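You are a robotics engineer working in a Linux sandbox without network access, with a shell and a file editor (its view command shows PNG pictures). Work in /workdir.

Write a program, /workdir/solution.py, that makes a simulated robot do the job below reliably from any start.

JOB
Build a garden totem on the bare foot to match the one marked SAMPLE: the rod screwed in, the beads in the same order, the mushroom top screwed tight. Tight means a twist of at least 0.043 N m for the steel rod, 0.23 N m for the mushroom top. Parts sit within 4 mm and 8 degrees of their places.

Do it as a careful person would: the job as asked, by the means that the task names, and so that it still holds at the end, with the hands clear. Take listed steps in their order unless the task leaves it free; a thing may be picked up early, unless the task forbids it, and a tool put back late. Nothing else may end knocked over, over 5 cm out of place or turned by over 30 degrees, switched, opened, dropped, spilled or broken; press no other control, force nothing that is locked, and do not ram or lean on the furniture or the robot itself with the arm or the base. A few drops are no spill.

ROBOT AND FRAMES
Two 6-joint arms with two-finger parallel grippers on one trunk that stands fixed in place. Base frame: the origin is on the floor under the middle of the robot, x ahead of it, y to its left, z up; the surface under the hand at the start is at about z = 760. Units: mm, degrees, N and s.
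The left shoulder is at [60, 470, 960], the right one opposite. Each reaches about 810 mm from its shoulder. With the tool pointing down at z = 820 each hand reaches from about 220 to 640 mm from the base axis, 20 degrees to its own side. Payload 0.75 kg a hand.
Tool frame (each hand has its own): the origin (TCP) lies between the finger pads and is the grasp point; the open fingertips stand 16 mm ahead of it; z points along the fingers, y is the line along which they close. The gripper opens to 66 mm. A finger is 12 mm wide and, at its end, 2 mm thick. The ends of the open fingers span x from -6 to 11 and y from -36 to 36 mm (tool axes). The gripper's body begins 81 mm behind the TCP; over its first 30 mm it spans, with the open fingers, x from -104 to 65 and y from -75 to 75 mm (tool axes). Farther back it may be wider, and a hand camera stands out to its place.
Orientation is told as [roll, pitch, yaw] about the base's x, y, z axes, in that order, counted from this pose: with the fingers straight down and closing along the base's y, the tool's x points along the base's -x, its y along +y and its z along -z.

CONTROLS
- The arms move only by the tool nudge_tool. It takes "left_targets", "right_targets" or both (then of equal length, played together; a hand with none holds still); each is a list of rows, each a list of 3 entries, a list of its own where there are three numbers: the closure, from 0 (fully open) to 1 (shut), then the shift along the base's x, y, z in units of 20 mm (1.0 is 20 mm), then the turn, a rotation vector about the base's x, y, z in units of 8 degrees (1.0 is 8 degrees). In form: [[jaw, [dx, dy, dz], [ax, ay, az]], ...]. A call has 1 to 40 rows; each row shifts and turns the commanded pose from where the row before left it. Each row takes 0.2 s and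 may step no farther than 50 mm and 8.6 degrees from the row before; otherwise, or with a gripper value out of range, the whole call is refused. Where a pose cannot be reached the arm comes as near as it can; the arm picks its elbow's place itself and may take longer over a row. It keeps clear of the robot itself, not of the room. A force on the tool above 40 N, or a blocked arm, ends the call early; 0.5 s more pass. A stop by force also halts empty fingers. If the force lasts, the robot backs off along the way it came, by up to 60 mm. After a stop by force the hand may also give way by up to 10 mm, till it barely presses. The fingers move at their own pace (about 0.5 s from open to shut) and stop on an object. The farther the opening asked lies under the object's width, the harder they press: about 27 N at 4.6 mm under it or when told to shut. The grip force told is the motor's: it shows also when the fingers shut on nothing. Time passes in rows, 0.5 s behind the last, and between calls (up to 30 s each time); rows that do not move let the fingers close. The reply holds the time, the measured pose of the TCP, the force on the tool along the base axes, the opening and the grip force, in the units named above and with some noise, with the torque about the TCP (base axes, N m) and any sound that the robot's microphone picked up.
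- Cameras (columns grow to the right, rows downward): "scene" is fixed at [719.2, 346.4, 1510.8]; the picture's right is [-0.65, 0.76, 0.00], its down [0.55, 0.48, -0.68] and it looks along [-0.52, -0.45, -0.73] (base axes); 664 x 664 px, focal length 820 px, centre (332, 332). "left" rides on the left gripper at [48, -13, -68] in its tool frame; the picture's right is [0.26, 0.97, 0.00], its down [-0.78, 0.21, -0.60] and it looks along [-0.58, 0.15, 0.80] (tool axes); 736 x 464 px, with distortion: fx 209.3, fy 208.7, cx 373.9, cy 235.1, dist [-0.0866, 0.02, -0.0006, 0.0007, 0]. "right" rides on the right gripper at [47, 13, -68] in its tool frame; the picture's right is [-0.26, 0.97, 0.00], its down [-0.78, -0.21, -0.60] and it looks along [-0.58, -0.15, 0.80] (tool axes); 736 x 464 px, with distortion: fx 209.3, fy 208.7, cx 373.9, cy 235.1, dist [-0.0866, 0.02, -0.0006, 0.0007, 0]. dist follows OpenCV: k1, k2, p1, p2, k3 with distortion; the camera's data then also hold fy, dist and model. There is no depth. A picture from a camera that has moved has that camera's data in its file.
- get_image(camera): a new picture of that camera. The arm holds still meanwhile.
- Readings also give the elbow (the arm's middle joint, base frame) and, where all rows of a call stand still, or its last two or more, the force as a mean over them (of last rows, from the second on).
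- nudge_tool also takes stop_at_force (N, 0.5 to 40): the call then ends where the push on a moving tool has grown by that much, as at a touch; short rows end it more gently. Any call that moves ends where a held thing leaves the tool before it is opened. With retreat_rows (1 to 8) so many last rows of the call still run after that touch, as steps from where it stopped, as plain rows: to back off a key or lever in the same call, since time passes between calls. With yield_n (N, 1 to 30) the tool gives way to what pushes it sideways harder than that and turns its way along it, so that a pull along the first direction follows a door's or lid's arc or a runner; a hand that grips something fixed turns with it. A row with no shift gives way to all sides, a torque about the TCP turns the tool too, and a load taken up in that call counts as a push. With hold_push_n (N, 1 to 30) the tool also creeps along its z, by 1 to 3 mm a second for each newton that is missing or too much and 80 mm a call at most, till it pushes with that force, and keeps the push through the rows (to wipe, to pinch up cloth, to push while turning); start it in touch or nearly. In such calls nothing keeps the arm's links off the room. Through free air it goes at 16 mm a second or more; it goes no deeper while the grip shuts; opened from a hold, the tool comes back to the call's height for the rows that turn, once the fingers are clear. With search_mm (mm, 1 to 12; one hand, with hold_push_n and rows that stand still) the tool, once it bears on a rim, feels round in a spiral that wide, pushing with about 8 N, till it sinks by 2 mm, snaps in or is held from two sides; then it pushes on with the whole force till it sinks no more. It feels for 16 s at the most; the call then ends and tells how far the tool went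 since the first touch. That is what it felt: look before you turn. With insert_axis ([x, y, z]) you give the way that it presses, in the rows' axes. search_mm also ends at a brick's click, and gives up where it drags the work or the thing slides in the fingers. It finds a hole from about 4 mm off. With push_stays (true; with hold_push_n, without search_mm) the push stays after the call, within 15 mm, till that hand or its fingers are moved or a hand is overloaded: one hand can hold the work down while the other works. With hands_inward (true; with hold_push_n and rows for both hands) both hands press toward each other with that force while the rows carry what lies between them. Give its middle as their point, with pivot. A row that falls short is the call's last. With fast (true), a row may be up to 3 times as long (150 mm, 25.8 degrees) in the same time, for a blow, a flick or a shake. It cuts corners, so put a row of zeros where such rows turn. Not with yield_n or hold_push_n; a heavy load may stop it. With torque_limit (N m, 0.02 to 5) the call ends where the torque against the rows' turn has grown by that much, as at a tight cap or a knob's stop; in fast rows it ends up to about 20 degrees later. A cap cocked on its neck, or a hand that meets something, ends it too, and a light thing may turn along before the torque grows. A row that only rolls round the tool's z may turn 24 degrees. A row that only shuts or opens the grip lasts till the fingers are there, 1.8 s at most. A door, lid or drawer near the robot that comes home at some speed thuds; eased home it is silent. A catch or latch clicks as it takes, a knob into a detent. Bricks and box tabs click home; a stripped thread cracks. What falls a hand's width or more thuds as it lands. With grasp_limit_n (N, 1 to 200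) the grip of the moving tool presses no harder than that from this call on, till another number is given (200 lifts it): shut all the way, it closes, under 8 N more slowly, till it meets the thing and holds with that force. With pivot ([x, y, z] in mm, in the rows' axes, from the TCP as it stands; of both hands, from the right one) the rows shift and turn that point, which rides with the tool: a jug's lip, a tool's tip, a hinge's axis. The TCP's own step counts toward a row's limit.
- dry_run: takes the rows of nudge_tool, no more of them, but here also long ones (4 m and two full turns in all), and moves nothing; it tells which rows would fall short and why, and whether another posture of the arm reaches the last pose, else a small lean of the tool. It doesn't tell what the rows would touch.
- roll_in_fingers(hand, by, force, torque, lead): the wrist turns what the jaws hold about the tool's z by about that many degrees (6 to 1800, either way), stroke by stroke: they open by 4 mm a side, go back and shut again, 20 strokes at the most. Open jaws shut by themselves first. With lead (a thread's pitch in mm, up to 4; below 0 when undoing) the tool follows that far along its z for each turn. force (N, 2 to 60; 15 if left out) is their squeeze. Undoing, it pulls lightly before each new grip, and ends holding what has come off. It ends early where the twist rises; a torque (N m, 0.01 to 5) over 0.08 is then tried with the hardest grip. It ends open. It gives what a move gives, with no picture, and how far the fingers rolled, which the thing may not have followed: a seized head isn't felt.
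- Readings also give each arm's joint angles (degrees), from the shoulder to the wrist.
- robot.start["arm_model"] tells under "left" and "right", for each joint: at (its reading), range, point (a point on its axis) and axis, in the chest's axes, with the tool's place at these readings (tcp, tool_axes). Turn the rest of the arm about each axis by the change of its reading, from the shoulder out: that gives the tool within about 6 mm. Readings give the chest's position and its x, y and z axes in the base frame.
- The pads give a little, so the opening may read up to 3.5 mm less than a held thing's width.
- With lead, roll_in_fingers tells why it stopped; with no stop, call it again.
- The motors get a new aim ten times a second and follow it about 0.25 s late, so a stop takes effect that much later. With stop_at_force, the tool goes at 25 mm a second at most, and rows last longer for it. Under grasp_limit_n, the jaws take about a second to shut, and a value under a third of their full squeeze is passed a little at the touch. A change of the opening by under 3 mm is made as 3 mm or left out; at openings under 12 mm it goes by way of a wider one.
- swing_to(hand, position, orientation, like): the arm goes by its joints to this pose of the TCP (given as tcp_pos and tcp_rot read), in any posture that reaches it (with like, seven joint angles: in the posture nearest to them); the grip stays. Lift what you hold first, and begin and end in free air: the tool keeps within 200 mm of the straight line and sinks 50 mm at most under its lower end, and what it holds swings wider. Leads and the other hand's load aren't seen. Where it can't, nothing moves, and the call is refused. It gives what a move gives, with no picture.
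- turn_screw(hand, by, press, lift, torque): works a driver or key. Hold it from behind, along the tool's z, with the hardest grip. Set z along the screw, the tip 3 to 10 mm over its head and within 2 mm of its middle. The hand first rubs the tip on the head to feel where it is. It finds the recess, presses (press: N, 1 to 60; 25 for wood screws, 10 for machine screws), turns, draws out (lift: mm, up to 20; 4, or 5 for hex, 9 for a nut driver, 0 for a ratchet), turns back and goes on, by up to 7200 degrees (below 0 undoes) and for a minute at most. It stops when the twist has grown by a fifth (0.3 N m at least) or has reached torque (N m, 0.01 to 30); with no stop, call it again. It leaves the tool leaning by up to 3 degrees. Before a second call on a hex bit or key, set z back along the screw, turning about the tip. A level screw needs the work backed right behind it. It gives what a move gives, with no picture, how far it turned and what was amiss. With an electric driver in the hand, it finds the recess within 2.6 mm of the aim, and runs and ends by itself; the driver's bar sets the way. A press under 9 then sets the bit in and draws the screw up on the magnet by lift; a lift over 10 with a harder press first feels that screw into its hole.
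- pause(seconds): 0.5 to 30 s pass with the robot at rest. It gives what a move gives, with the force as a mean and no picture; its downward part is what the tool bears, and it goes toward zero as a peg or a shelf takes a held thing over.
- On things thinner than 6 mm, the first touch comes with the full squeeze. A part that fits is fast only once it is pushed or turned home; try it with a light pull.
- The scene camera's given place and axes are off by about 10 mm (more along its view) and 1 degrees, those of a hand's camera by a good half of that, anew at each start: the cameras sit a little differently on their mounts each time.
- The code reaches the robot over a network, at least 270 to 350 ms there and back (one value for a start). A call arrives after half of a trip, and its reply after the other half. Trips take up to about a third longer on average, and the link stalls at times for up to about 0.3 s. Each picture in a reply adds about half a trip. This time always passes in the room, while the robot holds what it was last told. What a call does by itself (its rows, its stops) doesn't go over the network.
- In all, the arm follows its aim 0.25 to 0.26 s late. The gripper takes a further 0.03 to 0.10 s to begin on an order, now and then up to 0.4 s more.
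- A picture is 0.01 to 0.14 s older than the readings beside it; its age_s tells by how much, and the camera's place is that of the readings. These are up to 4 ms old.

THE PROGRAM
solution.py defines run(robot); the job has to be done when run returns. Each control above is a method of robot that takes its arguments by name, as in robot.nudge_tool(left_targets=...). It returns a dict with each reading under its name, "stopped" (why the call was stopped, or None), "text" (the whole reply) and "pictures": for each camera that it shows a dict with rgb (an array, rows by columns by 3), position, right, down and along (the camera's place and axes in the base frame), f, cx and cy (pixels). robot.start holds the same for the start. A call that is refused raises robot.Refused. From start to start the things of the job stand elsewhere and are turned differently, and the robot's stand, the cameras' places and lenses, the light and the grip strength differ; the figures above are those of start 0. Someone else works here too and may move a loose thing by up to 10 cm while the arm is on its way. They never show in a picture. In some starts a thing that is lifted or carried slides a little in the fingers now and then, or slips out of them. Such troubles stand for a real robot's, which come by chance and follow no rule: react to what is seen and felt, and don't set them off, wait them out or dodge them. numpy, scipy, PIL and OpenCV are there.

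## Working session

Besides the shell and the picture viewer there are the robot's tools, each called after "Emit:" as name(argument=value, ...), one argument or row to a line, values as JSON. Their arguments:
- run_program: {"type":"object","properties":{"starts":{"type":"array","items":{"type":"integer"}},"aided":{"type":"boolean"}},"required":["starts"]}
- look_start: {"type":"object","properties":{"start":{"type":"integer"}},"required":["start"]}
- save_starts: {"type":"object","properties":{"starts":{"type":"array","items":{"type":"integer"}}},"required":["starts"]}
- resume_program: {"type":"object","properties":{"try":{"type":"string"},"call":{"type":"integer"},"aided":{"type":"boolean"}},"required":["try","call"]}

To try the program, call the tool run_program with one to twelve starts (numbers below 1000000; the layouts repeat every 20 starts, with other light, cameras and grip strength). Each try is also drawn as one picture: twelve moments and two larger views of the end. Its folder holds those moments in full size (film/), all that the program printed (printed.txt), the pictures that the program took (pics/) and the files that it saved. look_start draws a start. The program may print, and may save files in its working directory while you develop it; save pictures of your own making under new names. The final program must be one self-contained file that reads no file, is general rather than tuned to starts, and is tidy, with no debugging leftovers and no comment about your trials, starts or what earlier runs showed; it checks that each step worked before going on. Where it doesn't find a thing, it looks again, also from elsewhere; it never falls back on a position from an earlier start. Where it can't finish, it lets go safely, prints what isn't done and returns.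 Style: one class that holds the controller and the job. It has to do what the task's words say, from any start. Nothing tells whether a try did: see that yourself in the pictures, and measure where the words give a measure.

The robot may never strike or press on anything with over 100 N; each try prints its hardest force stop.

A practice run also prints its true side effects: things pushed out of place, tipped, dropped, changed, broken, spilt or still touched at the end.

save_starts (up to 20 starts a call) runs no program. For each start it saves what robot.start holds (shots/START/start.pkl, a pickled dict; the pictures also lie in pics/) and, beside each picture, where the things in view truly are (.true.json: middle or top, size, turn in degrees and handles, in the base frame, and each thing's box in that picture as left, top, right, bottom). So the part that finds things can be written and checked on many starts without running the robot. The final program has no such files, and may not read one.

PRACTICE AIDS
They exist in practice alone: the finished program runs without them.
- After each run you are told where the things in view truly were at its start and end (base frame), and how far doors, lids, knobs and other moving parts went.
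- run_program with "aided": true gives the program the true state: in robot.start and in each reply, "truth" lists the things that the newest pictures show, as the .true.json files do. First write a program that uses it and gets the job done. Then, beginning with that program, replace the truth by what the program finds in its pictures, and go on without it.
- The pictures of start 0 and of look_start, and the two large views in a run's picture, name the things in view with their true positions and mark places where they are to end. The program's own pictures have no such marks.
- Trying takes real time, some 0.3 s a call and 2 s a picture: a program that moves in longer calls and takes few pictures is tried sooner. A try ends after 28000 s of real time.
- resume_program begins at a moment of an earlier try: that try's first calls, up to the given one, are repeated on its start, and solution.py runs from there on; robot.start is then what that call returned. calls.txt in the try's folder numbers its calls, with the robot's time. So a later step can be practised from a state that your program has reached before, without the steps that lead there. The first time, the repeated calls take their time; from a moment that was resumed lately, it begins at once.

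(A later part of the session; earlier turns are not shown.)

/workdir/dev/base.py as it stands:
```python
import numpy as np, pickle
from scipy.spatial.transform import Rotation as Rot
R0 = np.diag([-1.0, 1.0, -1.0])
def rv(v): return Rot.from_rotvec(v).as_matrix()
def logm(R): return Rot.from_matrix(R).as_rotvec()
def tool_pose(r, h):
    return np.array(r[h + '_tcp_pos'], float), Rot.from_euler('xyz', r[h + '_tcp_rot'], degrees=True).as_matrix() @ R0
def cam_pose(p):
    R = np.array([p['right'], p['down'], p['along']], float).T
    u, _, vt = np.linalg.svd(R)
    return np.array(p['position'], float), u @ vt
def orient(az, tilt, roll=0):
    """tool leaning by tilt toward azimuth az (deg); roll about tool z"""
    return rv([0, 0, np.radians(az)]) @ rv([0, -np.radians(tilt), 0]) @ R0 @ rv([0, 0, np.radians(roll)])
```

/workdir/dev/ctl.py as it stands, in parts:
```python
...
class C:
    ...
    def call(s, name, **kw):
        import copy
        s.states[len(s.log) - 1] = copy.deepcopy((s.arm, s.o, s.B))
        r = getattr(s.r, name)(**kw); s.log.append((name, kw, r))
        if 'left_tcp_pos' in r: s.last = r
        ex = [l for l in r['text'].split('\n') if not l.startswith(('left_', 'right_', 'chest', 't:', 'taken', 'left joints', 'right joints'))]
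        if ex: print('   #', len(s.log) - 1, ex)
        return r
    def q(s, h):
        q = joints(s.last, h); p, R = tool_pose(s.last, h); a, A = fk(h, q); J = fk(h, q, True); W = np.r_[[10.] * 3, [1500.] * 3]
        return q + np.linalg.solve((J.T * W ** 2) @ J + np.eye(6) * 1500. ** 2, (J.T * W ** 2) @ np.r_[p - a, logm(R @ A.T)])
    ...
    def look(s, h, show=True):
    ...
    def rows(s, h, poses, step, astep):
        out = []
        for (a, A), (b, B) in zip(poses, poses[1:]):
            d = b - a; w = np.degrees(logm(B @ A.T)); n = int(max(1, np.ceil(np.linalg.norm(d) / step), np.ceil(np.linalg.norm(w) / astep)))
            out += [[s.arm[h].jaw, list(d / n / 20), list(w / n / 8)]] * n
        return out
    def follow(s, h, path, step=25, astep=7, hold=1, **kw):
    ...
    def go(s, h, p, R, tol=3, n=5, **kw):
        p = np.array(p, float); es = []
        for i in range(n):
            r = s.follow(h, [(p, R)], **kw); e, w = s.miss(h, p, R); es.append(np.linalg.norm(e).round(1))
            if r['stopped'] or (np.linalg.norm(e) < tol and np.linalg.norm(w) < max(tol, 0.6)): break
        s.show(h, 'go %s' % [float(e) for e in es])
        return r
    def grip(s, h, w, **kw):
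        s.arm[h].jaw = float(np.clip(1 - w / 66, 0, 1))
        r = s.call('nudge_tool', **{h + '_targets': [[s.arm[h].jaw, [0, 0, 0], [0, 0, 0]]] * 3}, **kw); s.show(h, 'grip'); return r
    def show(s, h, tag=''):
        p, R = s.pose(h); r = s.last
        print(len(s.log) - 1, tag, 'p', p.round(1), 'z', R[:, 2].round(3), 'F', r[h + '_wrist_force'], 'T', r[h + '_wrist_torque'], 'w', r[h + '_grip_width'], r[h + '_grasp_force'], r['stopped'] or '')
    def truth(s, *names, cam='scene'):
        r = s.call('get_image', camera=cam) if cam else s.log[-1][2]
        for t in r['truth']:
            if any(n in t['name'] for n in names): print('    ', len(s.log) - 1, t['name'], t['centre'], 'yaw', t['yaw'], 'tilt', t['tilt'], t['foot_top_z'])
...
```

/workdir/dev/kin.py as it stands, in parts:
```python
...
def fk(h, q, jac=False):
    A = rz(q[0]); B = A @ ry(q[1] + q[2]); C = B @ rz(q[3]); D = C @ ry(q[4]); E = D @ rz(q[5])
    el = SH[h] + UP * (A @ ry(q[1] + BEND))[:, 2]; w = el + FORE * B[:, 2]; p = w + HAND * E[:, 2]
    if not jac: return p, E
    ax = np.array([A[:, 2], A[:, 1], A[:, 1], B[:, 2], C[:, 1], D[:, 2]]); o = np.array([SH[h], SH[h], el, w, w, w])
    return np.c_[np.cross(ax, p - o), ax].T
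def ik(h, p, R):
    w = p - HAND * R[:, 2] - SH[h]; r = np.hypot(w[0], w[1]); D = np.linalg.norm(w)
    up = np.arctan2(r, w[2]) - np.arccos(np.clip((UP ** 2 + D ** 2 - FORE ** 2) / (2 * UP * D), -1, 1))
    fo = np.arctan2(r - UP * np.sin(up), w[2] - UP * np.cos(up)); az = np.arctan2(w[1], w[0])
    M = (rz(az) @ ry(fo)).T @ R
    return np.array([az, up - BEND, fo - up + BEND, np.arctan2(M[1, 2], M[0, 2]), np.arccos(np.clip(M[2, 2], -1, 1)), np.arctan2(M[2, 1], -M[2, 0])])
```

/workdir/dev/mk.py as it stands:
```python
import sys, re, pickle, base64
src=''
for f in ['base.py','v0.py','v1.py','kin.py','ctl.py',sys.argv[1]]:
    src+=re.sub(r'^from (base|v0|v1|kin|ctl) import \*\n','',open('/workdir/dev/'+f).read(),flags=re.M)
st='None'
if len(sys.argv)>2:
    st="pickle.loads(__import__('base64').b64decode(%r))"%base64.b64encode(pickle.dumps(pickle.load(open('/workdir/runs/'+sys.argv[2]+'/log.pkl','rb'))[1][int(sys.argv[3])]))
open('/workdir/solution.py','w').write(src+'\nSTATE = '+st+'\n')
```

Emit:
run_program(
  starts=[2],
  aided=true,
)

```text
start 2: the program ran to its end; ended at 45 s after 35 calls; force stops 0; side effects: totem rod is still touched; picture: runs/005_start2/film.png
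truly, at the start (base frame, mm): blue bead middle [262.0, 85.0, 785.0], turned 23.0 degrees; yellow bead middle [254.0, 208.0, 778.0], turned 34.0 degrees; green bead middle [256.0, -92.0, 788.0], turned -90.0 degrees; pink bead middle [348.0, 326.0, 778.0], turned 165.0 degrees; purple bead middle [413.0, 9.0, 783.0], turned -170.0 degrees; steel rod middle [365.0, 15.0, 842.0], turned -90.0 degrees; mushroom top middle [453.0, 183.0, 790.0], turned 75.0 degrees; sample totem middle [407.0, -85.0, 866.0], turned -90.0 degrees; bare totem foot middle [375.0, 100.0, 785.0], turned -90.0 degrees; totem board middle [345.0, 100.0, 780.0], turned -90.0 degrees
truly, at the end (base frame, mm): blue bead middle [262.0, 85.0, 785.0], turned 23.0 degrees; yellow bead middle [254.0, 208.0, 778.0], turned 34.0 degrees; green bead middle [256.0, -92.0, 788.0], turned -90.0 degrees; pink bead middle [348.0, 326.0, 778.0], turned 165.0 degrees; purple bead middle [413.0, 9.0, 783.0], turned -170.0 degrees; steel rod middle [375.0, 101.0, 878.0], turned -91.0 degrees; mushroom top middle [453.0, 183.0, 790.0], turned 75.0 degrees; bare totem foot middle [375.0, 100.0, 785.0], turned -90.0 degrees; totem board middle [345.0, 100.0, 780.0], turned -90.0 degrees; sample totem middle [407.0, -85.0, 866.0], turned -90.0 degrees; painted plate middle [649.0, 33.0, 771.0], turned -90.0 degrees; phone middle [609.0, 333.0, 765.0], turned -126.0 degrees; palette middle [749.0, 192.0, 766.0], turned -52.0 degrees; dusty tile middle [555.0, -550.0, 763.0], turned -104.0 degrees
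015 -1.   ] F [3.1, 0.2, -0.8] T [-0.07, -0.2, 0.01] w 65.9 0.0 
2 look left corr [ 4.7  3.6 -1.9] [1.1 0.4 1.9] w 0.55 dq [ 0.84  0.23  0.1   0.36  0.79 -1.06] q [-50.   5.  77.  -0.  99. -50.]
3 grip p [ 308.6  185.5 1092. ] z [-0.021  0.031 -0.999] F [-3.3, 3.8, -3.8] T [-0.18, -0.09, -0.03] w 29.9 0.1 
5 go [7.4, 2.6] p [364.9  17.2 958.7] z [-0.005  0.008 -1.   ] F [-7.7, 12.8, -4.8] T [-0.29, -0.09, -0.04] w 29.9 0.1 
6 look left corr [-2.  -0.9  3.1] [-0.2  0.1  0.1] w 0.49 dq [ 0.66 -0.12  0.13  0.18  0.94 -1.31] q [-57.  43.  43.  -0.  94.  -0.]
9 go [1.8, 2.6, 0.3] p [365.   15.3 934.8] z [ 0.001  0.004 -1.   ] F [0.2, 0.2, -5.7] T [-0.2, -0.17, 0.01] w 29.9 0.1 
10 look left corr [ 0.3 -0.3  0.2] [0.  0.1 0. ] w 0.45 dq [ 0.68 -0.04 -0.02  0.14  1.07 -1.3 ] q [-57.  43.  48.  -0.  88.   0.]
13 go [3.8, 9.0, 0.5] p [365.4  14.9 902. ] z [ 0.005 -0.006 -1.   ] F [2.9, -2.5, 4.1] T [0.18, 0.21, -0.01] w 29.9 0.2 
14 look left corr [-0.1 -0.7 -0.1] [ 0.1  0.  -0. ] w 0.41 dq [ 0.63  0.06 -0.19  0.12  1.2  -1.33] q [-57.  43.  54.  -0.  81.  -0.]
15 grip p [364.6  14.6 899.3] z [-0.001 -0.001 -1.   ] F [-5.7, 9.0, 0.6] T [-0.13, -0.19, -0.02] w 6.8 27.2 
16 look left corr [ 0.1 -0.3  0.2] [ 0.1 -0.   0. ] w 0.44 dq [ 0.61  0.11 -0.3   0.17  1.32 -1.38] q [-57.  43.  54.  -0.  82.  -0.]
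     16 steel rod [365.0, 15.0, 842.0] yaw -90.0 tilt 0 [770.0, 915.0]
17 go [1.9] p [365.9  13.6 920.9] z [-0.001  0.001 -1.   ] F [-2.5, 2.5, -5.3] T [-0.14, -0.14, -0.01] w 6.8 27.1 
19 go [2.0, 1.1] p [364.8  15.3 954. ] z [-0.005  0.006 -1.   ] F [8.2, -13.6, 0.2] T [-0.15, 0.0, -0.04] w 6.8 26.7 
20 look left corr [ 0.4  0.3 -0.2] [ 0.1  0.  -0. ] w 0.48 dq [ 0.65  0.13 -0.3   0.19  1.34 -1.33] q [-57.  43.  44.  -0.  92.   0.]
     20 steel rod [364.0, 16.0, 897.0] yaw -90.0 tilt 1 [825.0, 969.0]
23 go [3.7, 2.9, 0.8] p [374.5  99.9 949.4] z [ 0.003  0.003 -1.   ] F [-4.5, 4.9, -1.7] T [-0.26, -0.08, 0.03] w 6.8 26.7 
24 look left corr [ 0.3 -0.3 -0.2] [0.1 0.1 0. ] w 0.4 dq [ 0.65  0.26 -0.46  0.2   1.46 -1.36] q [-50.  27.  73.   0.  79.   7.]
     24 steel rod [375.0, 100.0, 892.0] yaw -91.0 tilt 1 [820.0, 964.0]
32 go [1.1, 1.5, 1.8, 2.2, 3.2, 4.3, 4.6, 2.1] p [375.2 100.3 936. ] z [ 0.001 -0.004 -1.   ] F [0.8, -2.4, 3.1] T [0.13, 0.16, 0.02] w 6.8 27.1 
33 look left corr [ 0.2 -0.2  0. ] [ 0.1  0.1 -0. ] w 0.38 dq [ 0.64  0.36 -0.61  0.2   1.6  -1.35] q [-50.  27.  75.  -0.  76.   7.]
     34 steel rod [375.0, 100.0, 879.0] yaw -91.0 tilt 0 [807.0, 951.0]
```

```bash
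cd /workdir; head -12 runs/005_start2/printed.txt | cut -c1-220
```

```text
1 go [4.8] p [ 298.4 -481.2 1104.4] z [ 0.002  0.015 -1.   ] F [3.1, 0.2, -0.8] T [-0.07, -0.2, 0.01] w 65.9 0.0 
2 look left corr [ 4.7  3.6 -1.9] [1.1 0.4 1.9] w 0.55 dq [ 0.84  0.23  0.1   0.36  0.79 -1.06] q [-50.   5.  77.  -0.  99. -50.]
3 grip p [ 308.6  185.5 1092. ] z [-0.021  0.031 -0.999] F [-3.3, 3.8, -3.8] T [-0.18, -0.09, -0.03] w 29.9 0.1 
5 go [7.4, 2.6] p [364.9  17.2 958.7] z [-0.005  0.008 -1.   ] F [-7.7, 12.8, -4.8] T [-0.29, -0.09, -0.04] w 29.9 0.1 
6 look left corr [-2.  -0.9  3.1] [-0.2  0.1  0.1] w 0.49 dq [ 0.66 -0.12  0.13  0.18  0.94 -1.31] q [-57.  43.  43.  -0.  94.  -0.]
9 go [1.8, 2.6, 0.3] p [365.   15.3 934.8] z [ 0.001  0.004 -1.   ] F [0.2, 0.2, -5.7] T [-0.2, -0.17, 0.01] w 29.9 0.1 
10 look left corr [ 0.3 -0.3  0.2] [0.  0.1 0. ] w 0.45 dq [ 0.68 -0.04 -0.02  0.14  1.07 -1.3 ] q [-57.  43.  48.  -0.  88.   0.]
13 go [3.8, 9.0, 0.5] p [365.4  14.9 902. ] z [ 0.005 -0.006 -1.   ] F [2.9, -2.5, 4.1] T [0.18, 0.21, -0.01] w 29.9 0.2 
14 look left corr [-0.1 -0.7 -0.1] [ 0.1  0.  -0. ] w 0.41 dq [ 0.63  0.06 -0.19  0.12  1.2  -1.33] q [-57.  43.  54.  -0.  81.  -0.]
15 grip p [364.6  14.6 899.3] z [-0.001 -0.001 -1.   ] F [-5.7, 9.0, 0.6] T [-0.13, -0.19, -0.02] w 6.8 27.2 
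16 look left corr [ 0.1 -0.3  0.2] [ 0.1 -0.   0. ] w 0.44 dq [ 0.61  0.11 -0.3   0.17  1.32 -1.38] q [-57.  43.  54.  -0.  82.  -0.]
     16 steel rod [365.0, 15.0, 842.0] yaw -90.0 tilt 0 [770.0, 915.0]
```

```bash
cd /workdir/dev; cat > p3.py <<'EOF'
def main(s):
    h = 'left'; R = orient(-55, 0); foot = np.array([375, 100, 0.]); up = np.array([0, 0, 1.])
    for z in (931, 927, 923, 919):
        s.follow(h, [(foot + up * z, R)]); s.show(h); s.truth('rod', 'foot', cam=h)
    s.call('nudge_tool', left_targets=[[1, [0, 0, 0], [0, 0, 0]]] * 6, hold_push_n=3); s.show(h); s.truth('rod', 'foot', cam=h)
    for i in range(12):
        r = s.call('roll_in_fingers', hand=h, by=240, force=27, lead=1.25, torque=0.06); s.show(h); s.truth('rod', cam=h)
        if r['stopped']: break
    s.truth('rod', 'foot')
EOF
python3 mk.py p3.py 005_start2 34
```

```text
(no output)
```

Emit:
resume_program(
  try="005_start2",
  call=35,
  aided=true,
)

```text
start 2: the program ran to its end; ended at 119 s after 15 calls; force stops 0; side effects: totem rod is still touched; picture: runs/006_start2/film.png
truly, at the start (base frame, mm): blue bead middle [262.0, 85.0, 785.0], turned 23.0 degrees; yellow bead middle [254.0, 208.0, 778.0], turned 34.0 degrees; green bead middle [256.0, -92.0, 788.0], turned -90.0 degrees; pink bead middle [348.0, 326.0, 778.0], turned 165.0 degrees; purple bead middle [413.0, 9.0, 783.0], turned -170.0 degrees; steel rod middle [365.0, 15.0, 842.0], turned -90.0 degrees; mushroom top middle [453.0, 183.0, 790.0], turned 75.0 degrees; sample totem middle [407.0, -85.0, 866.0], turned -90.0 degrees; bare totem foot middle [375.0, 100.0, 785.0], turned -90.0 degrees; totem board middle [345.0, 100.0, 780.0], turned -90.0 degrees
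truly, at the end (base frame, mm): blue bead middle [262.0, 85.0, 785.0], turned 23.0 degrees; yellow bead middle [254.0, 208.0, 778.0], turned 34.0 degrees; green bead middle [256.0, -92.0, 788.0], turned -90.0 degrees; pink bead middle [348.0, 326.0, 778.0], turned 165.0 degrees; purple bead middle [413.0, 9.0, 783.0], turned -170.0 degrees; steel rod middle [374.0, 101.0, 868.0], turned -48.0 degrees; mushroom top middle [453.0, 183.0, 790.0], turned 75.0 degrees; bare totem foot middle [374.0, 101.0, 785.0], turned -90.0 degrees; totem board middle [345.0, 100.0, 780.0], turned -90.0 degrees; sample totem middle [407.0, -85.0, 866.0], turned -90.0 degrees; painted plate middle [649.0, 33.0, 771.0], turned -90.0 degrees; phone middle [609.0, 333.0, 765.0], turned -126.0 degrees; phone side button middle [652.0, 329.0, 765.0], slid to -0.0 (shut 0.0, open 1.0); dusty tile middle [555.0, -550.0, 763.0], turned -104.0 degrees
truly, parts that move: phone side button slides from 0 (shut) to 1 (open) mm: -0 at the start, -0 to -0 on the way, -0 at the end
1  p [375.6  99.6 931.8] z [ 0.    -0.002 -1.   ] F [1.7, -0.8, 3.1] T [0.16, 0.19, 0.06] w 6.8 26.5 
     2 steel rod [375.0, 100.0, 875.0] yaw -91.0 tilt 0 [803.0, 947.0]
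     2 bare totem foot [375.0, 100.0, 785.0] yaw -90.0 tilt 0 [770.0, 800.0]
3  p [374.8 100.2 926.1] z [ 0.001 -0.001 -1.   ] F [2.8, -3.5, 4.4] T [0.18, 0.23, 0.06] w 6.8 26.6 
     4 steel rod [374.0, 100.0, 869.0] yaw -91.0 tilt 0 [797.0, 942.0]
     4 bare totem foot [375.0, 100.0, 785.0] yaw -90.0 tilt 0 [770.0, 800.0]
5  p [375.5  99.9 925.9] z [ 0.005 -0.003 -1.   ] F [2.7, -2.7, 10.0] T [0.23, 0.24, 0.07] w 6.8 26.7 
     6 steel rod [375.0, 100.0, 869.0] yaw -92.0 tilt 0 [797.0, 941.0]
     6 bare totem foot [375.0, 100.0, 785.0] yaw -90.0 tilt 0 [770.0, 800.0]
7  p [376.   99.5 925.4] z [ 0.007 -0.006 -1.   ] F [2.1, -0.6, 14.9] T [0.21, 0.28, 0.0] w 6.8 26.9 
     8 steel rod [375.0, 100.0, 869.0] yaw -95.0 tilt 0 [797.0, 941.0]
     8 bare totem foot [375.0, 100.0, 785.0] yaw -90.0 tilt 0 [770.0, 800.0]
9  p [375.1 100.1 925.5] z [ 0.004 -0.002 -1.   ] F [0.3, 1.0, 4.5] T [0.16, 0.1, 0.0] w 6.8 26.5 
     10 steel rod [374.0, 100.0, 869.0] yaw -96.0 tilt 0 [797.0, 942.0]
     10 bare totem foot [375.0, 100.0, 785.0] yaw -90.0 tilt 0 [770.0, 800.0]
   # 11 ['fingers rolled: 240.0', 'strokes: 5']
11  p [375.8 101.  927.4] z [-0.002  0.002 -1.   ] F [-5.3, 6.3, -1.3] T [-0.07, -0.15, 0.02] w 33.8 0.2 
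     12 steel rod [374.0, 101.0, 868.0] yaw 23.0 tilt 0 [796.0, 941.0]
   # 13 ['fingers rolled: 72.0', 'strokes: 4', 'stopped: the arm has no room for the strokes']
13  p [375.8 100.2 927.1] z [ 0.005  0.001 -1.   ] F [4.3, -4.4, 2.0] T [0.17, 0.3, 0.04] w 6.8 27.3 the arm has no room for the strokes
     14 steel rod [374.0, 101.0, 868.0] yaw -48.0 tilt 0 [796.0, 940.0]
     15 steel rod [374.0, 101.0, 868.0] yaw -48.0 tilt 0 [796.0, 940.0]
     15 bare totem foot [374.0, 101.0, 785.0] yaw -90.0 tilt 0 [770.0, 800.0]
```

```bash
cd /workdir; cat runs/006*/printed.txt | cut -c1-300 | head -40
```

```text
1  p [375.6  99.6 931.8] z [ 0.    -0.002 -1.   ] F [1.7, -0.8, 3.1] T [0.16, 0.19, 0.06] w 6.8 26.5 
     2 steel rod [375.0, 100.0, 875.0] yaw -91.0 tilt 0 [803.0, 947.0]
     2 bare totem foot [375.0, 100.0, 785.0] yaw -90.0 tilt 0 [770.0, 800.0]
3  p [374.8 100.2 926.1] z [ 0.001 -0.001 -1.   ] F [2.8, -3.5, 4.4] T [0.18, 0.23, 0.06] w 6.8 26.6 
     4 steel rod [374.0, 100.0, 869.0] yaw -91.0 tilt 0 [797.0, 942.0]
     4 bare totem foot [375.0, 100.0, 785.0] yaw -90.0 tilt 0 [770.0, 800.0]
5  p [375.5  99.9 925.9] z [ 0.005 -0.003 -1.   ] F [2.7, -2.7, 10.0] T [0.23, 0.24, 0.07] w 6.8 26.7 
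     6 steel rod [375.0, 100.0, 869.0] yaw -92.0 tilt 0 [797.0, 941.0]
     6 bare totem foot [375.0, 100.0, 785.0] yaw -90.0 tilt 0 [770.0, 800.0]
7  p [376.   99.5 925.4] z [ 0.007 -0.006 -1.   ] F [2.1, -0.6, 14.9] T [0.21, 0.28, 0.0] w 6.8 26.9 
     8 steel rod [375.0, 100.0, 869.0] yaw -95.0 tilt 0 [797.0, 941.0]
     8 bare totem foot [375.0, 100.0, 785.0] yaw -90.0 tilt 0 [770.0, 800.0]
9  p [375.1 100.1 925.5] z [ 0.004 -0.002 -1.   ] F [0.3, 1.0, 4.5] T [0.16, 0.1, 0.0] w 6.8 26.5 
     10 steel rod [374.0, 100.0, 869.0] yaw -96.0 tilt 0 [797.0, 942.0]
     10 bare totem foot [375.0, 100.0, 785.0] yaw -90.0 tilt 0 [770.0, 800.0]
   # 11 ['fingers rolled: 240.0', 'strokes: 5']
11  p [375.8 101.  927.4] z [-0.002  0.002 -1.   ] F [-5.3, 6.3, -1.3] T [-0.07, -0.15, 0.02] w 33.8 0.2 
     12 steel rod [374.0, 101.0, 868.0] yaw 23.0 tilt 0 [796.0, 941.0]
   # 13 ['fingers rolled: 72.0', 'strokes: 4', 'stopped: the arm has no room for the strokes']
13  p [375.8 100.2 927.1] z [ 0.005  0.001 -1.   ] F [4.3, -4.4, 2.0] T [0.17, 0.3, 0.04] w 6.8 27.3 the arm has no room for the strokes
     14 steel rod [374.0, 101.0, 868.0] yaw -48.0 tilt 0 [796.0, 940.0]
     15 steel rod [374.0, 101.0, 868.0] yaw -48.0 tilt 0 [796.0, 940.0]
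     15 bare totem foot [374.0, 101.0, 785.0] yaw -90.0 tilt 0 [770.0, 800.0]
```

```bash
cd /workdir/dev; cat > p4.py <<'EOF'
def main(s):
    h = 'left'; foot = np.array([375, 100, 0.]); up = np.array([0, 0, 1.])
    s.follow(h, [(foot + up * 931, orient(-55, 0))]); s.follow(h, [(foot + up * 925, orient(-55, 0))]); s.show(h); s.truth('rod', 'foot', cam=h)
    for i in range(16):
        s.grip(h, 20); s.look(h, False)
        s.follow(h, [(foot + up * 921, orient(-55 + a, 0)) for a in (range(0, 91, 10) if i == 0 else range(-90, 91, 10))], astep=20, fast=True, hold=2)
        s.look(h, False); s.go(h, foot + up * 921, orient(35, 0), 1, 2)
        s.grip(h, 0)
        s.follow(h, [(foot + up * 920, orient(-55 + a, 0)) for a in range(84, -91, -6)]); s.show(h); s.truth('rod', cam=h)
    s.truth('rod', 'foot')
EOF
python3 mk.py p4.py 005_start2 34
```

```text
(no output)
```

Emit:
resume_program(
  try="005_start2",
  call=35,
  aided=true,
)

```text
start 2: the program ran to its end; ended at 362 s after 148 calls; force stops 0; side effects: totem rod is still touched; picture: runs/007_start2/film.png
truly, at the start (base frame, mm): blue bead middle [262.0, 85.0, 785.0], turned 23.0 degrees; yellow bead middle [254.0, 208.0, 778.0], turned 34.0 degrees; green bead middle [256.0, -92.0, 788.0], turned -90.0 degrees; pink bead middle [348.0, 326.0, 778.0], turned 165.0 degrees; purple bead middle [413.0, 9.0, 783.0], turned -170.0 degrees; steel rod middle [365.0, 15.0, 842.0], turned -90.0 degrees; mushroom top middle [453.0, 183.0, 790.0], turned 75.0 degrees; sample totem middle [407.0, -85.0, 866.0], turned -90.0 degrees; bare totem foot middle [375.0, 100.0, 785.0], turned -90.0 degrees; totem board middle [345.0, 100.0, 780.0], turned -90.0 degrees
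truly, at the end (base frame, mm): blue bead middle [262.0, 85.0, 785.0], turned 23.0 degrees; yellow bead middle [254.0, 208.0, 778.0], turned 34.0 degrees; green bead middle [256.0, -92.0, 788.0], turned -90.0 degrees; pink bead middle [348.0, 326.0, 778.0], turned 165.0 degrees; purple bead middle [413.0, 9.0, 783.0], turned -170.0 degrees; steel rod middle [371.0, 105.0, 873.0], turned 114.0 degrees; mushroom top middle [453.0, 183.0, 790.0], turned 75.0 degrees; bare totem foot middle [367.0, 108.0, 794.0], turned 115.0 degrees; totem board middle [345.0, 100.0, 780.0], turned -90.0 degrees; sample totem middle [407.0, -85.0, 866.0], turned -90.0 degrees; painted plate middle [649.0, 33.0, 771.0], turned -90.0 degrees; phone middle [609.0, 333.0, 765.0], turned -126.0 degrees; dusty tile middle [555.0, -550.0, 763.0], turned -104.0 degrees
grip p [373.2 100.3 915.8] z [-0.007  0.01  -1.   ] F [0.9, -1.1, 0.8] T [-0.04, -0.13, 0.03] w 6.8 27.0 
110  p [378.3 100.5 930. ] z [-0.023  0.031 -0.999] F [-6.8, 9.4, -5.6] T [-0.22, -0.03, 0.05] w 6.8 26.8 
     111 steel rod [377.0, 102.0, 888.0] yaw 113.0 tilt 2 [815.0, 960.0]
112 grip p [378.7  99.5 929.8] z [-0.021  0.028 -0.999] F [-0.8, 0.2, -0.8] T [0.22, 0.1, -0.01] w 19.8 0.0 
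117 go [2.8, 1.4] p [374.8  98.9 921.8] z [ 0.001 -0.006 -1.   ] F [8.5, -11.3, -0.4] T [0.12, 0.19, 0.02] w 19.8 0.1 
118 grip p [374.5  99.1 922. ] z [ 0.001 -0.006 -1.   ] F [3.1, -3.7, 0.5] T [-0.15, -0.21, 0.04] w 5.0 27.0 
119  p [379.6 105.7 920. ] z [-0.034  0.041 -0.999] F [-1.0, 3.3, 1.2] T [-0.03, 0.07, 0.05] w 5.0 27.3 
     120 steel rod [373.0, 102.0, 872.0] yaw -66.0 tilt 0 [800.0, 944.0]
121 grip p [376.  102.5 920. ] z [-0.034  0.042 -0.999] F [-1.2, 2.5, 0.6] T [-0.04, 0.03, 0.04] w 19.8 0.0 
126 go [6.5, 4.0] p [374.3  99.7 917.1] z [-0.007  0.005 -1.   ] F [5.9, -6.4, -1.2] T [-0.06, 0.05, 0.02] w 19.8 0.1 
127 grip p [373.9  99.6 917.3] z [-0.004  0.007 -1.   ] F [5.2, -5.5, 0.6] T [-0.05, 0.04, 0.01] w 6.8 26.7 
128  p [376.4 103.4 925.6] z [-0.025  0.034 -0.999] F [-2.3, 3.1, -2.7] T [-0.16, 0.0, 0.07] w 6.8 27.2 
     129 steel rod [373.0, 104.0, 881.0] yaw 115.0 tilt 2 [809.0, 953.0]
130 grip p [376.3 103.3 925.8] z [-0.023  0.034 -0.999] F [-0.7, 2.3, -1.9] T [-0.22, -0.06, 0.01] w 19.8 0.1 
135 go [5.7, 2.1] p [374.7  99.5 919. ] z [-0.005  0.004 -1.   ] F [9.0, -9.8, -1.3] T [0.21, 0.1, 0.0] w 19.8 0.0 
136 grip p [373.9  99.6 918.9] z [-0.008  0.002 -1.   ] F [7.9, -8.7, -0.8] T [0.3, 0.05, 0.04] w 6.8 27.3 
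137  p [373.9 102.9 926.2] z [-0.033  0.039 -0.999] F [-7.4, 8.5, -5.1] T [-0.09, -0.07, 0.04] w 6.8 27.0 
     138 steel rod [370.0, 103.0, 879.0] yaw -66.0 tilt 3 [807.0, 951.0]
139 grip p [374.2 102.4 926.3] z [-0.033  0.038 -0.999] F [-3.3, 2.8, -0.9] T [0.16, 0.1, -0.02] w 19.8 0.2 
144 go [9.8, 0.5] p [375.5 100.  920.8] z [-0.002 -0.002 -1.   ] F [7.8, -8.6, -2.6] T [-0.17, -0.2, 0.01] w 19.8 0.1 
145 grip p [374.6 100.6 920.6] z [-0.003  0.001 -1.   ] F [4.2, -5.2, -0.1] T [-0.1, -0.18, 0.02] w 6.8 27.3 
146  p [372.8 102.2 920.3] z [-0.041  0.047 -0.998] F [-7.1, 9.0, 0.3] T [-0.3, -0.11, 0.04] w 6.8 27.0 
     147 steel rod [371.0, 105.0, 873.0] yaw 114.0 tilt 4 [800.0, 945.0]
     148 steel rod [371.0, 105.0, 873.0] yaw 114.0 tilt 4 [800.0, 945.0]
     148 bare totem foot [367.0, 108.0, 794.0] yaw 115.0 tilt 4 [775.0, 812.0]
```

```bash
cd /workdir; cat runs/007*/printed.txt | grep -v -e grip -e ' go ' | cut -c1-200 | head -40
```

```text
2  p [375.6  99.9 925.9] z [ 0.005 -0.003 -1.   ] F [4.4, -3.5, 7.5] T [0.17, 0.29, 0.03] w 6.8 27.0 
     3 steel rod [375.0, 100.0, 869.0] yaw -92.0 tilt 0 [797.0, 941.0]
     3 bare totem foot [375.0, 100.0, 785.0] yaw -90.0 tilt 0 [770.0, 800.0]
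11  p [377.5 100.6 921.8] z [-0.03   0.041 -0.999] F [-1.1, 0.6, 0.2] T [0.07, -0.12, 0.01] w 6.8 27.4 
     12 steel rod [374.0, 99.0, 869.0] yaw 83.0 tilt 0 [797.0, 941.0]
20  p [377.3 105.7 923.1] z [-0.024  0.033 -0.999] F [-7.2, 7.6, -6.1] T [-0.26, -0.43, -0.02] w 6.8 26.9 
     21 steel rod [374.0, 103.0, 875.0] yaw -98.0 tilt 1 [803.0, 947.0]
29  p [375.9  99.9 931. ] z [-0.025  0.028 -0.999] F [-4.8, 4.4, -3.8] T [-0.26, -0.11, 0.07] w 6.8 27.0 
     30 steel rod [372.0, 100.0, 881.0] yaw 83.0 tilt 2 [809.0, 953.0]
38  p [377.3 103.4 922.4] z [-0.032  0.037 -0.999] F [-2.0, 4.9, -4.7] T [-0.22, -0.09, 0.01] w 6.8 26.8 
     39 steel rod [375.0, 104.0, 878.0] yaw -97.0 tilt 3 [806.0, 951.0]
47  p [376.3  98.3 929.7] z [-0.02   0.028 -0.999] F [-5.4, 7.7, -6.4] T [-0.11, -0.02, 0.02] w 6.8 26.7 
     48 steel rod [373.0, 98.0, 886.0] yaw 82.0 tilt 2 [814.0, 959.0]
56  p [371.   98.9 920.4] z [-0.037  0.032 -0.999] F [-5.8, 5.9, 1.3] T [-0.42, -0.14, 0.02] w 6.8 26.9 
     57 steel rod [371.0, 101.0, 874.0] yaw -100.0 tilt 1 [802.0, 946.0]
65  p [379.1 102.5 933.5] z [-0.017  0.021 -1.   ] F [-7.5, 8.3, -2.1] T [-0.14, -0.2, 0.02] w 0.0 20.7 
     66 steel rod [376.0, 90.0, 871.0] yaw -108.0 tilt 7 [799.0, 944.0]
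74  p [379.7 106.2 925.8] z [-0.024  0.029 -0.999] F [-3.7, 5.6, -0.9] T [-0.08, 0.01, 0.02] w 0.0 21.0 
     75 steel rod [366.0, 96.0, 874.0] yaw 94.0 tilt 0 [802.0, 946.0]
83  p [377.4 101.4 930. ] z [-0.026  0.034 -0.999] F [-0.4, 1.4, -3.0] T [0.14, 0.11, -0.01] w 6.8 26.9 
     84 steel rod [382.0, 106.0, 886.0] yaw -85.0 tilt 2 [814.0, 958.0]
92  p [375.8 100.5 929.3] z [-0.026  0.028 -0.999] F [-5.1, 6.5, -4.9] T [0.02, -0.05, 0.04] w 5.8 27.1 
     93 steel rod [370.0, 98.0, 885.0] yaw 106.0 tilt 1 [812.0, 957.0]
101  p [369.7  96.6 920.8] z [-0.039  0.034 -0.999] F [-0.3, -3.1, 4.5] T [0.19, 0.35, 0.04] w 6.8 27.6 
     102 steel rod [372.0, 101.0, 874.0] yaw -72.0 tilt 4 [801.0, 946.0]
110  p [378.3 100.5 930. ] z [-0.023  0.031 -0.999] F [-6.8, 9.4, -5.6] T [-0.22, -0.03, 0.05] w 6.8 26.8 
     111 steel rod [377.0, 102.0, 888.0] yaw 113.0 tilt 2 [815.0, 960.0]
119  p [379.6 105.7 920. ] z [-0.034  0.041 -0.999] F [-1.0, 3.3, 1.2] T [-0.03, 0.07, 0.05] w 5.0 27.3 
     120 steel rod [373.0, 102.0, 872.0] yaw -66.0 tilt 0 [800.0, 944.0]
128  p [376.4 103.4 925.6] z [-0.025  0.034 -0.999] F [-2.3, 3.1, -2.7] T [-0.16, 0.0, 0.07] w 6.8 27.2 
     129 steel rod [373.0, 104.0, 881.0] yaw 115.0 tilt 2 [809.0, 953.0]
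137  p [373.9 102.9 926.2] z [-0.033  0.039 -0.999] F [-7.4, 8.5, -5.1] T [-0.09, -0.07, 0.04] w 6.8 27.0 
     138 steel rod [370.0, 103.0, 879.0] yaw -66.0 tilt 3 [807.0, 951.0]
146  p [372.8 102.2 920.3] z [-0.041  0.047 -0.998] F [-7.1, 9.0, 0.3] T [-0.3, -0.11, 0.04] w 6.8 27.0 
     147 steel rod [371.0, 105.0, 873.0] yaw 114.0 tilt 4 [800.0, 945.0]
     148 steel rod [371.0, 105.0, 873.0] yaw 114.0 tilt 4 [800.0, 945.0]
     148 bare totem foot [367.0, 108.0, 794.0] yaw 115.0 tilt 4 [775.0, 812.0]
```

```bash
cd /workdir/dev; cat > p5.py <<'EOF'
def main(s):
    h = 'left'; rng = np.random.default_rng(1); rec = []
    s.go('right', (300, -480, 1100), orient(0, 0), 30, step=40)
    def send(q0, q1, hold=1):
        r = s.call('nudge_tool', left_targets=s.rows(h, [fk(h, q0), fk(h, q1)], 25, 7) + [[0, [0, 0, 0], [0, 0, 0]]] * hold)
        rec.append((q1.copy(), s.q(h), r['t'], np.r_[r['left_wrist_force'], r['left_wrist_torque']]))
    for p, az, tilt in [((520, 60, 980), -40, 30), ((420, 200, 880), -30, 15), ((500, 100, 960), -10, 40)]:
        R = orient(az, tilt); q = ik(h, np.array(p, float), R)
        s.call('swing_to', hand=h, position=list(p), orientation=list(Rot.from_matrix(R @ R0).as_euler('xyz', degrees=True)))
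        rec.append((q.copy(), s.q(h), s.last['t'], np.zeros(6)))
        for i in range(2): send(q, q, 4)
        for sg in (1, -1, 1):
            for i in range(9):
                n = q + sg * np.radians([.15, .3, -.3, .15, .15, .15]); send(q, n); q = n
        for i in range(24):
            n = q + np.radians(rng.normal(size=6) * [.6, 1.2, 1.2, .8, .8, .8]) + 0.2 * (ik(h, np.array(p, float), R) - q); send(q, n); q = n
            if i % 4 == 0: send(q, q, 0)
    pickle.dump(rec, open('rec.pkl', 'wb'))
EOF
python3 mk.py p5.py
```

```text
(no output)
```

Emit:
run_program(
  starts=[2],
  aided=true,
)

```text
start 2: the program ran to its end; ended at 235 s after 181 calls; force stops 0; side effects: none; picture: runs/008_start2/film.png
truly, at the start (base frame, mm): blue bead middle [262.0, 85.0, 785.0], turned 23.0 degrees; yellow bead middle [254.0, 208.0, 778.0], turned 34.0 degrees; green bead middle [256.0, -92.0, 788.0], turned -90.0 degrees; pink bead middle [348.0, 326.0, 778.0], turned 165.0 degrees; purple bead middle [413.0, 9.0, 783.0], turned -170.0 degrees; steel rod middle [365.0, 15.0, 842.0], turned -90.0 degrees; mushroom top middle [453.0, 183.0, 790.0], turned 75.0 degrees; sample totem middle [407.0, -85.0, 866.0], turned -90.0 degrees; bare totem foot middle [375.0, 100.0, 785.0], turned -90.0 degrees; totem board middle [345.0, 100.0, 780.0], turned -90.0 degrees
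truly, at the end (base frame, mm): blue bead middle [262.0, 85.0, 785.0], turned 23.0 degrees; yellow bead middle [254.0, 208.0, 778.0], turned 34.0 degrees; green bead middle [256.0, -92.0, 788.0], turned -90.0 degrees; pink bead middle [348.0, 326.0, 778.0], turned 165.0 degrees; purple bead middle [413.0, 9.0, 783.0], turned -170.0 degrees; steel rod middle [365.0, 15.0, 842.0], turned -90.0 degrees; mushroom top middle [453.0, 183.0, 790.0], turned 75.0 degrees; bare totem foot middle [375.0, 100.0, 785.0], turned -90.0 degrees; painted plate middle [649.0, 33.0, 771.0], turned -90.0 degrees; totem board middle [345.0, 100.0, 780.0], turned -90.0 degrees; sample totem middle [407.0, -85.0, 866.0], turned -90.0 degrees; phone middle [609.0, 333.0, 765.0], turned -126.0 degrees; palette middle [749.0, 192.0, 766.0], turned -52.0 degrees; round brush middle [841.0, 127.0, 850.0], turned -110.0 degrees; angled brush middle [766.0, -73.0, 764.0], turned 48.0 degrees; round brush middle [859.0, 105.0, 842.0], turned 140.0 degrees
1 go [5.6] p [ 298.6 -481.1 1105.3] z [ 0.005  0.017 -1.   ] F [3.8, 0.2, 0.8] T [-0.07, -0.13, 0.01] w 65.9 0.0
```

```bash
cd /workdir; python3 -c "
import pickle,numpy as np
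np.set_printoptions(precision=2,suppress=True,linewidth=200,floatmode='fixed',sign=' ')
R=pickle.load(open('runs/008_start2/rec.pkl','rb'))
for i in range(60):
    c,q,t,w=R[i]; pc,pq=R[max(i-1,0)][:2]
    print(i,'dc',np.degrees(c-pc) if i>29 else '','dq',np.degrees(q-pq),'lag',np.degrees(c-q))
"
```

```text
0 dc  dq [ 0.00  0.00  0.00  0.00  0.00  0.00] lag [ 0.03 -0.26 -1.14  0.13 -0.35 -0.14]
1 dc  dq [ 0.01  0.21 -0.24 -0.04 -0.09 -0.03] lag [ 0.03 -0.47 -0.91  0.17 -0.26 -0.11]
2 dc  dq [ 0.00  0.04 -0.09  0.00  0.01  0.00] lag [ 0.02 -0.51 -0.81  0.17 -0.28 -0.11]
3 dc  dq [ 0.03  0.42 -0.62  0.14  0.35  0.16] lag [ 0.14 -0.63 -0.49  0.18 -0.48 -0.12]
4 dc  dq [ 0.23  0.26 -0.28 -0.04  0.03  0.17] lag [ 0.06 -0.59 -0.51  0.37 -0.35 -0.13]
5 dc  dq [ 0.02  0.02 -0.02  0.52 -0.21  0.04] lag [ 0.19 -0.31 -0.79 -0.00  0.01 -0.02]
6 dc  dq [ 0.22  0.34 -0.16  0.01  0.12  0.24] lag [ 0.12 -0.35 -0.93  0.13  0.04 -0.12]
7 dc  dq [ 0.13  0.30 -0.24  0.08  0.19  0.23] lag [ 0.14 -0.35 -0.99  0.20  0.00 -0.19]
8 dc  dq [ 0.23  0.28 -0.16  0.00  0.02  0.20] lag [ 0.06 -0.33 -1.13  0.35  0.13 -0.24]
9 dc  dq [ 0.03  0.45 -0.64  0.31  0.39 -0.12] lag [ 0.18 -0.48 -0.79  0.19 -0.11  0.02]
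10 dc  dq [ 0.25  0.28 -0.30  0.01  0.21  0.31] lag [ 0.08 -0.46 -0.79  0.33 -0.16 -0.13]
11 dc  dq [ 0.16  0.11 -0.07  0.01 -0.00  0.21] lag [ 0.07 -0.28 -1.02  0.47 -0.01 -0.20]
12 dc  dq [ 0.00  0.01 -0.03  0.00 -0.01  0.00] lag [-0.09 -0.59 -0.69  0.32 -0.15 -0.35]
13 dc  dq [-0.02  0.01 -0.09  0.07  0.20 -0.12] lag [-0.22 -0.90 -0.30  0.10 -0.50 -0.38]
14 dc  dq [-0.15  0.05 -0.07 -0.10 -0.09 -0.18] lag [-0.23 -1.24  0.07  0.05 -0.56 -0.35]
15 dc  dq [-0.19  0.00 -0.01  0.00 -0.00 -0.19] lag [-0.18 -1.55  0.38 -0.10 -0.71 -0.31]
16 dc  dq [-0.08 -0.04  0.09 -0.17 -0.02 -0.09] lag [-0.25 -1.81  0.59 -0.09 -0.84 -0.38]
17 dc  dq [-0.09  0.04  0.59 -0.44 -0.49 -0.11] lag [-0.31 -2.15  0.30  0.20 -0.50 -0.42]
18 dc  dq [-0.26 -0.05  0.21  0.01  0.00 -0.31] lag [-0.20 -2.40  0.39  0.04 -0.65 -0.25]
19 dc  dq [-0.20 -0.39  0.66  0.08 -0.51 -0.31] lag [-0.16 -2.32  0.02 -0.19 -0.28 -0.09]
20 dc  dq [-0.05 -0.14  0.12 -0.07  0.03 -0.10] lag [-0.26 -2.48  0.20 -0.27 -0.46 -0.15]
21 dc  dq [-0.00 -0.04  0.03 -0.10  0.00 -0.02] lag [-0.10 -2.14 -0.13 -0.02 -0.32  0.02]
22 dc  dq [ 0.01 -0.05  0.07  0.20 -0.11  0.04] lag [ 0.03 -1.79 -0.49 -0.07 -0.05  0.13]
23 dc  dq [ 0.02 -0.04  0.03  0.00  0.01  0.01] lag [ 0.16 -1.45 -0.82  0.08  0.09  0.27]
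24 dc  dq [ 0.10 -0.04 -0.52  0.09  0.59  0.17] lag [ 0.20 -1.11 -0.60  0.13 -0.35  0.25]
25 dc  dq [ 0.27  0.06 -0.09  0.01  0.00  0.31] lag [ 0.09 -0.86 -0.81  0.27 -0.20  0.09]
26 dc  dq [ 0.10 -0.04  0.03  0.05 -0.07  0.17] lag [ 0.14 -0.52 -1.13  0.37  0.02  0.07]
27 dc  dq [ 0.03  0.10 -0.33  0.43  0.06  0.03] lag [ 0.26 -0.32 -1.11  0.09  0.11  0.19]
28 dc  dq [ 0.21  0.29 -0.22  0.02  0.00  0.19] lag [ 0.20 -0.31 -1.19  0.22  0.26  0.15]
29 dc  dq [ 0.17  0.42 -0.56  0.04  0.33  0.26] lag [ 0.18 -0.43 -0.92  0.33  0.08  0.04]
30 dc [-0.06  0.45  0.94 -1.31  0.45  0.09] dq [ 0.06  0.32  0.39 -1.06  0.42  0.24] lag [ 0.06 -0.30 -0.38  0.07  0.11 -0.11]
31 dc [ 0.00  0.00  0.00  0.00  0.00  0.00] dq [ 0.00  0.01  0.05  0.00 -0.03 -0.00] lag [ 0.06 -0.31 -0.43  0.07  0.14 -0.11]
32 dc [-0.58  0.07  0.79  0.23 -0.34  0.15] dq [-0.39  0.06  0.86  0.31 -0.29 -0.09] lag [-0.13 -0.30 -0.50 -0.01  0.09  0.13]
33 dc [-0.58 -0.84 -0.38  0.43 -0.26 -0.55] dq [-0.59  0.03 -0.05  0.29 -0.16 -0.18] lag [-0.12 -1.17 -0.83  0.13 -0.00 -0.25]
34 dc [-0.49 -0.78  0.28 -0.36  0.79  0.60] dq [-0.24 -0.05 -0.00 -0.52  0.63  0.57] lag [-0.38 -1.91 -0.55  0.29  0.16 -0.22]
35 dc [-1.55 -2.59  0.01 -0.40 -0.23 -0.15] dq [-1.78 -2.39  0.04 -0.19  0.10 -0.17] lag [-0.15 -2.10 -0.59  0.07 -0.17 -0.20]
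36 dc [ 0.00  0.00  0.00  0.00  0.00  0.00] dq [ 0.00 -0.02 -0.02 -0.02  0.01  0.06] lag [-0.15 -2.08 -0.57  0.09 -0.18 -0.25]
37 dc [ 1.66 -1.14 -0.24  1.65  0.16  0.23] dq [ 1.61 -1.11 -0.16  1.71  0.25 -0.06] lag [-0.11 -2.10 -0.64  0.03 -0.26  0.04]
38 dc [-0.25 -1.55  0.46 -0.23 -1.37 -0.89] dq [-0.09 -1.45 -0.18 -0.36 -1.22 -0.34] lag [-0.27 -2.20  0.00  0.16 -0.41 -0.51]
39 dc [ 0.06 -0.40  0.05 -0.19 -0.08 -0.57] dq [ 0.00 -0.33  0.05 -0.22 -0.03 -0.49] lag [-0.21 -2.27  0.00  0.19 -0.47 -0.59]
40 dc [ 0.45  1.89  0.54 -0.89  0.49 -0.45] dq [ 0.10  0.23  0.84 -0.69  0.29 -0.91] lag [ 0.14 -0.62 -0.29 -0.01 -0.27 -0.14]
41 dc [ 0.00  0.00  0.00  0.00  0.00  0.00] dq [ 0.01  0.04 -0.04 -0.00  0.03  0.00] lag [ 0.14 -0.65 -0.25 -0.01 -0.30 -0.14]
42 dc [ 0.53 -0.85  1.15 -0.07 -1.19 -0.21] dq [ 0.57  0.04  0.32 -0.03 -0.62 -0.19] lag [ 0.10 -1.54  0.58 -0.05 -0.87 -0.16]
43 dc [-0.07  0.94 -1.36 -0.93  0.20 -0.29] dq [ 0.00  0.08 -0.40 -0.76 -0.16 -0.41] lag [ 0.02 -0.68 -0.38 -0.21 -0.51 -0.04]
44 dc [ 0.05  1.33 -1.89  0.35  0.98 -0.10] dq [ 0.01  0.94 -1.10 -0.09  0.17  0.03] lag [ 0.07 -0.29 -1.17  0.23  0.30 -0.16]
45 dc [-0.59  1.06  0.77  0.79 -0.47 -1.03] dq [-0.32  1.23 -0.11  0.84  0.09 -1.02] lag [-0.20 -0.47 -0.29  0.18 -0.25 -0.17]
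46 dc [ 0.00  0.00  0.00  0.00  0.00  0.00] dq [-0.01  0.03 -0.01 -0.00  0.00 -0.00] lag [-0.20 -0.50 -0.28  0.18 -0.26 -0.17]
47 dc [-0.05 -0.59  1.25  0.07 -1.40 -0.59] dq [-0.02  0.02  1.11  0.06 -1.48 -0.69] lag [-0.23 -1.12 -0.15  0.19 -0.19 -0.07]
48 dc [ 0.56  0.88 -0.70 -0.10  0.54  0.86] dq [ 0.21  0.19 -0.03 -0.13  0.46  0.92] lag [ 0.12 -0.43 -0.82  0.23 -0.11 -0.13]
49 dc [ 0.44  0.19  0.09 -0.28  0.92 -1.49] dq [ 0.37  0.33 -0.17 -0.01  1.12 -1.42] lag [ 0.19 -0.57 -0.56 -0.05 -0.31 -0.20]
50 dc [-0.26 -0.11 -1.52  0.25 -0.63  1.30] dq [-0.01  0.04 -1.16  0.05 -0.74  0.80] lag [-0.05 -0.72 -0.92  0.14 -0.20  0.30]
51 dc [ 0.00  0.00  0.00  0.00  0.00  0.00] dq [ 0.01  0.03 -0.08 -0.02  0.02  0.06] lag [-0.06 -0.74 -0.84  0.17 -0.23  0.23]
52 dc [-0.20  0.67  1.95  0.24 -0.68 -0.86] dq [-0.02  0.31  1.14  0.36 -0.76 -0.19] lag [-0.24 -0.38 -0.03  0.04 -0.15 -0.44]
53 dc [ 0.97 -0.40 -0.72 -0.00  0.00  1.20] dq [ 0.68 -0.03  0.07 -0.00 -0.02  0.69] lag [ 0.05 -0.75 -0.83  0.04 -0.14  0.07]
54 dc [-0.26 -0.17 -0.61  0.26 -0.67  0.81] dq [-0.03 -0.01 -0.78  0.13 -0.29  0.84] lag [-0.18 -0.90 -0.66  0.17 -0.52  0.05]
55 dc [ 0.69 -1.98 -2.59  0.32  2.33 -0.68] dq [ 0.35 -0.62 -2.55  0.49  2.05 -0.31] lag [ 0.16 -2.27 -0.70  0.01 -0.24 -0.32]
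56 dc [ 0.00  0.00  0.00  0.00  0.00  0.00] dq [-0.00 -0.01 -0.08  0.00  0.01 -0.00] lag [ 0.16 -2.26 -0.62  0.01 -0.25 -0.32]
57 dc [-1.11  0.95 -0.12 -0.64 -0.46  0.68] dq [-0.95 -0.03 -0.32 -0.82 -0.03  0.46] lag [ 0.00 -1.28 -0.42  0.19 -0.67 -0.10]
58 dc [-0.38  0.39  0.70 -0.78 -0.34 -0.64] dq [-0.15  0.00  0.08 -0.37 -0.32 -0.24] lag [-0.23 -0.90  0.20 -0.22 -0.69 -0.50]
59 dc [-0.06 -1.37 -0.54  1.22 -0.06  0.20] dq [-0.15 -0.01  0.11  0.98 -0.37 -0.23] lag [-0.14 -2.26 -0.45  0.02 -0.38 -0.07]
```

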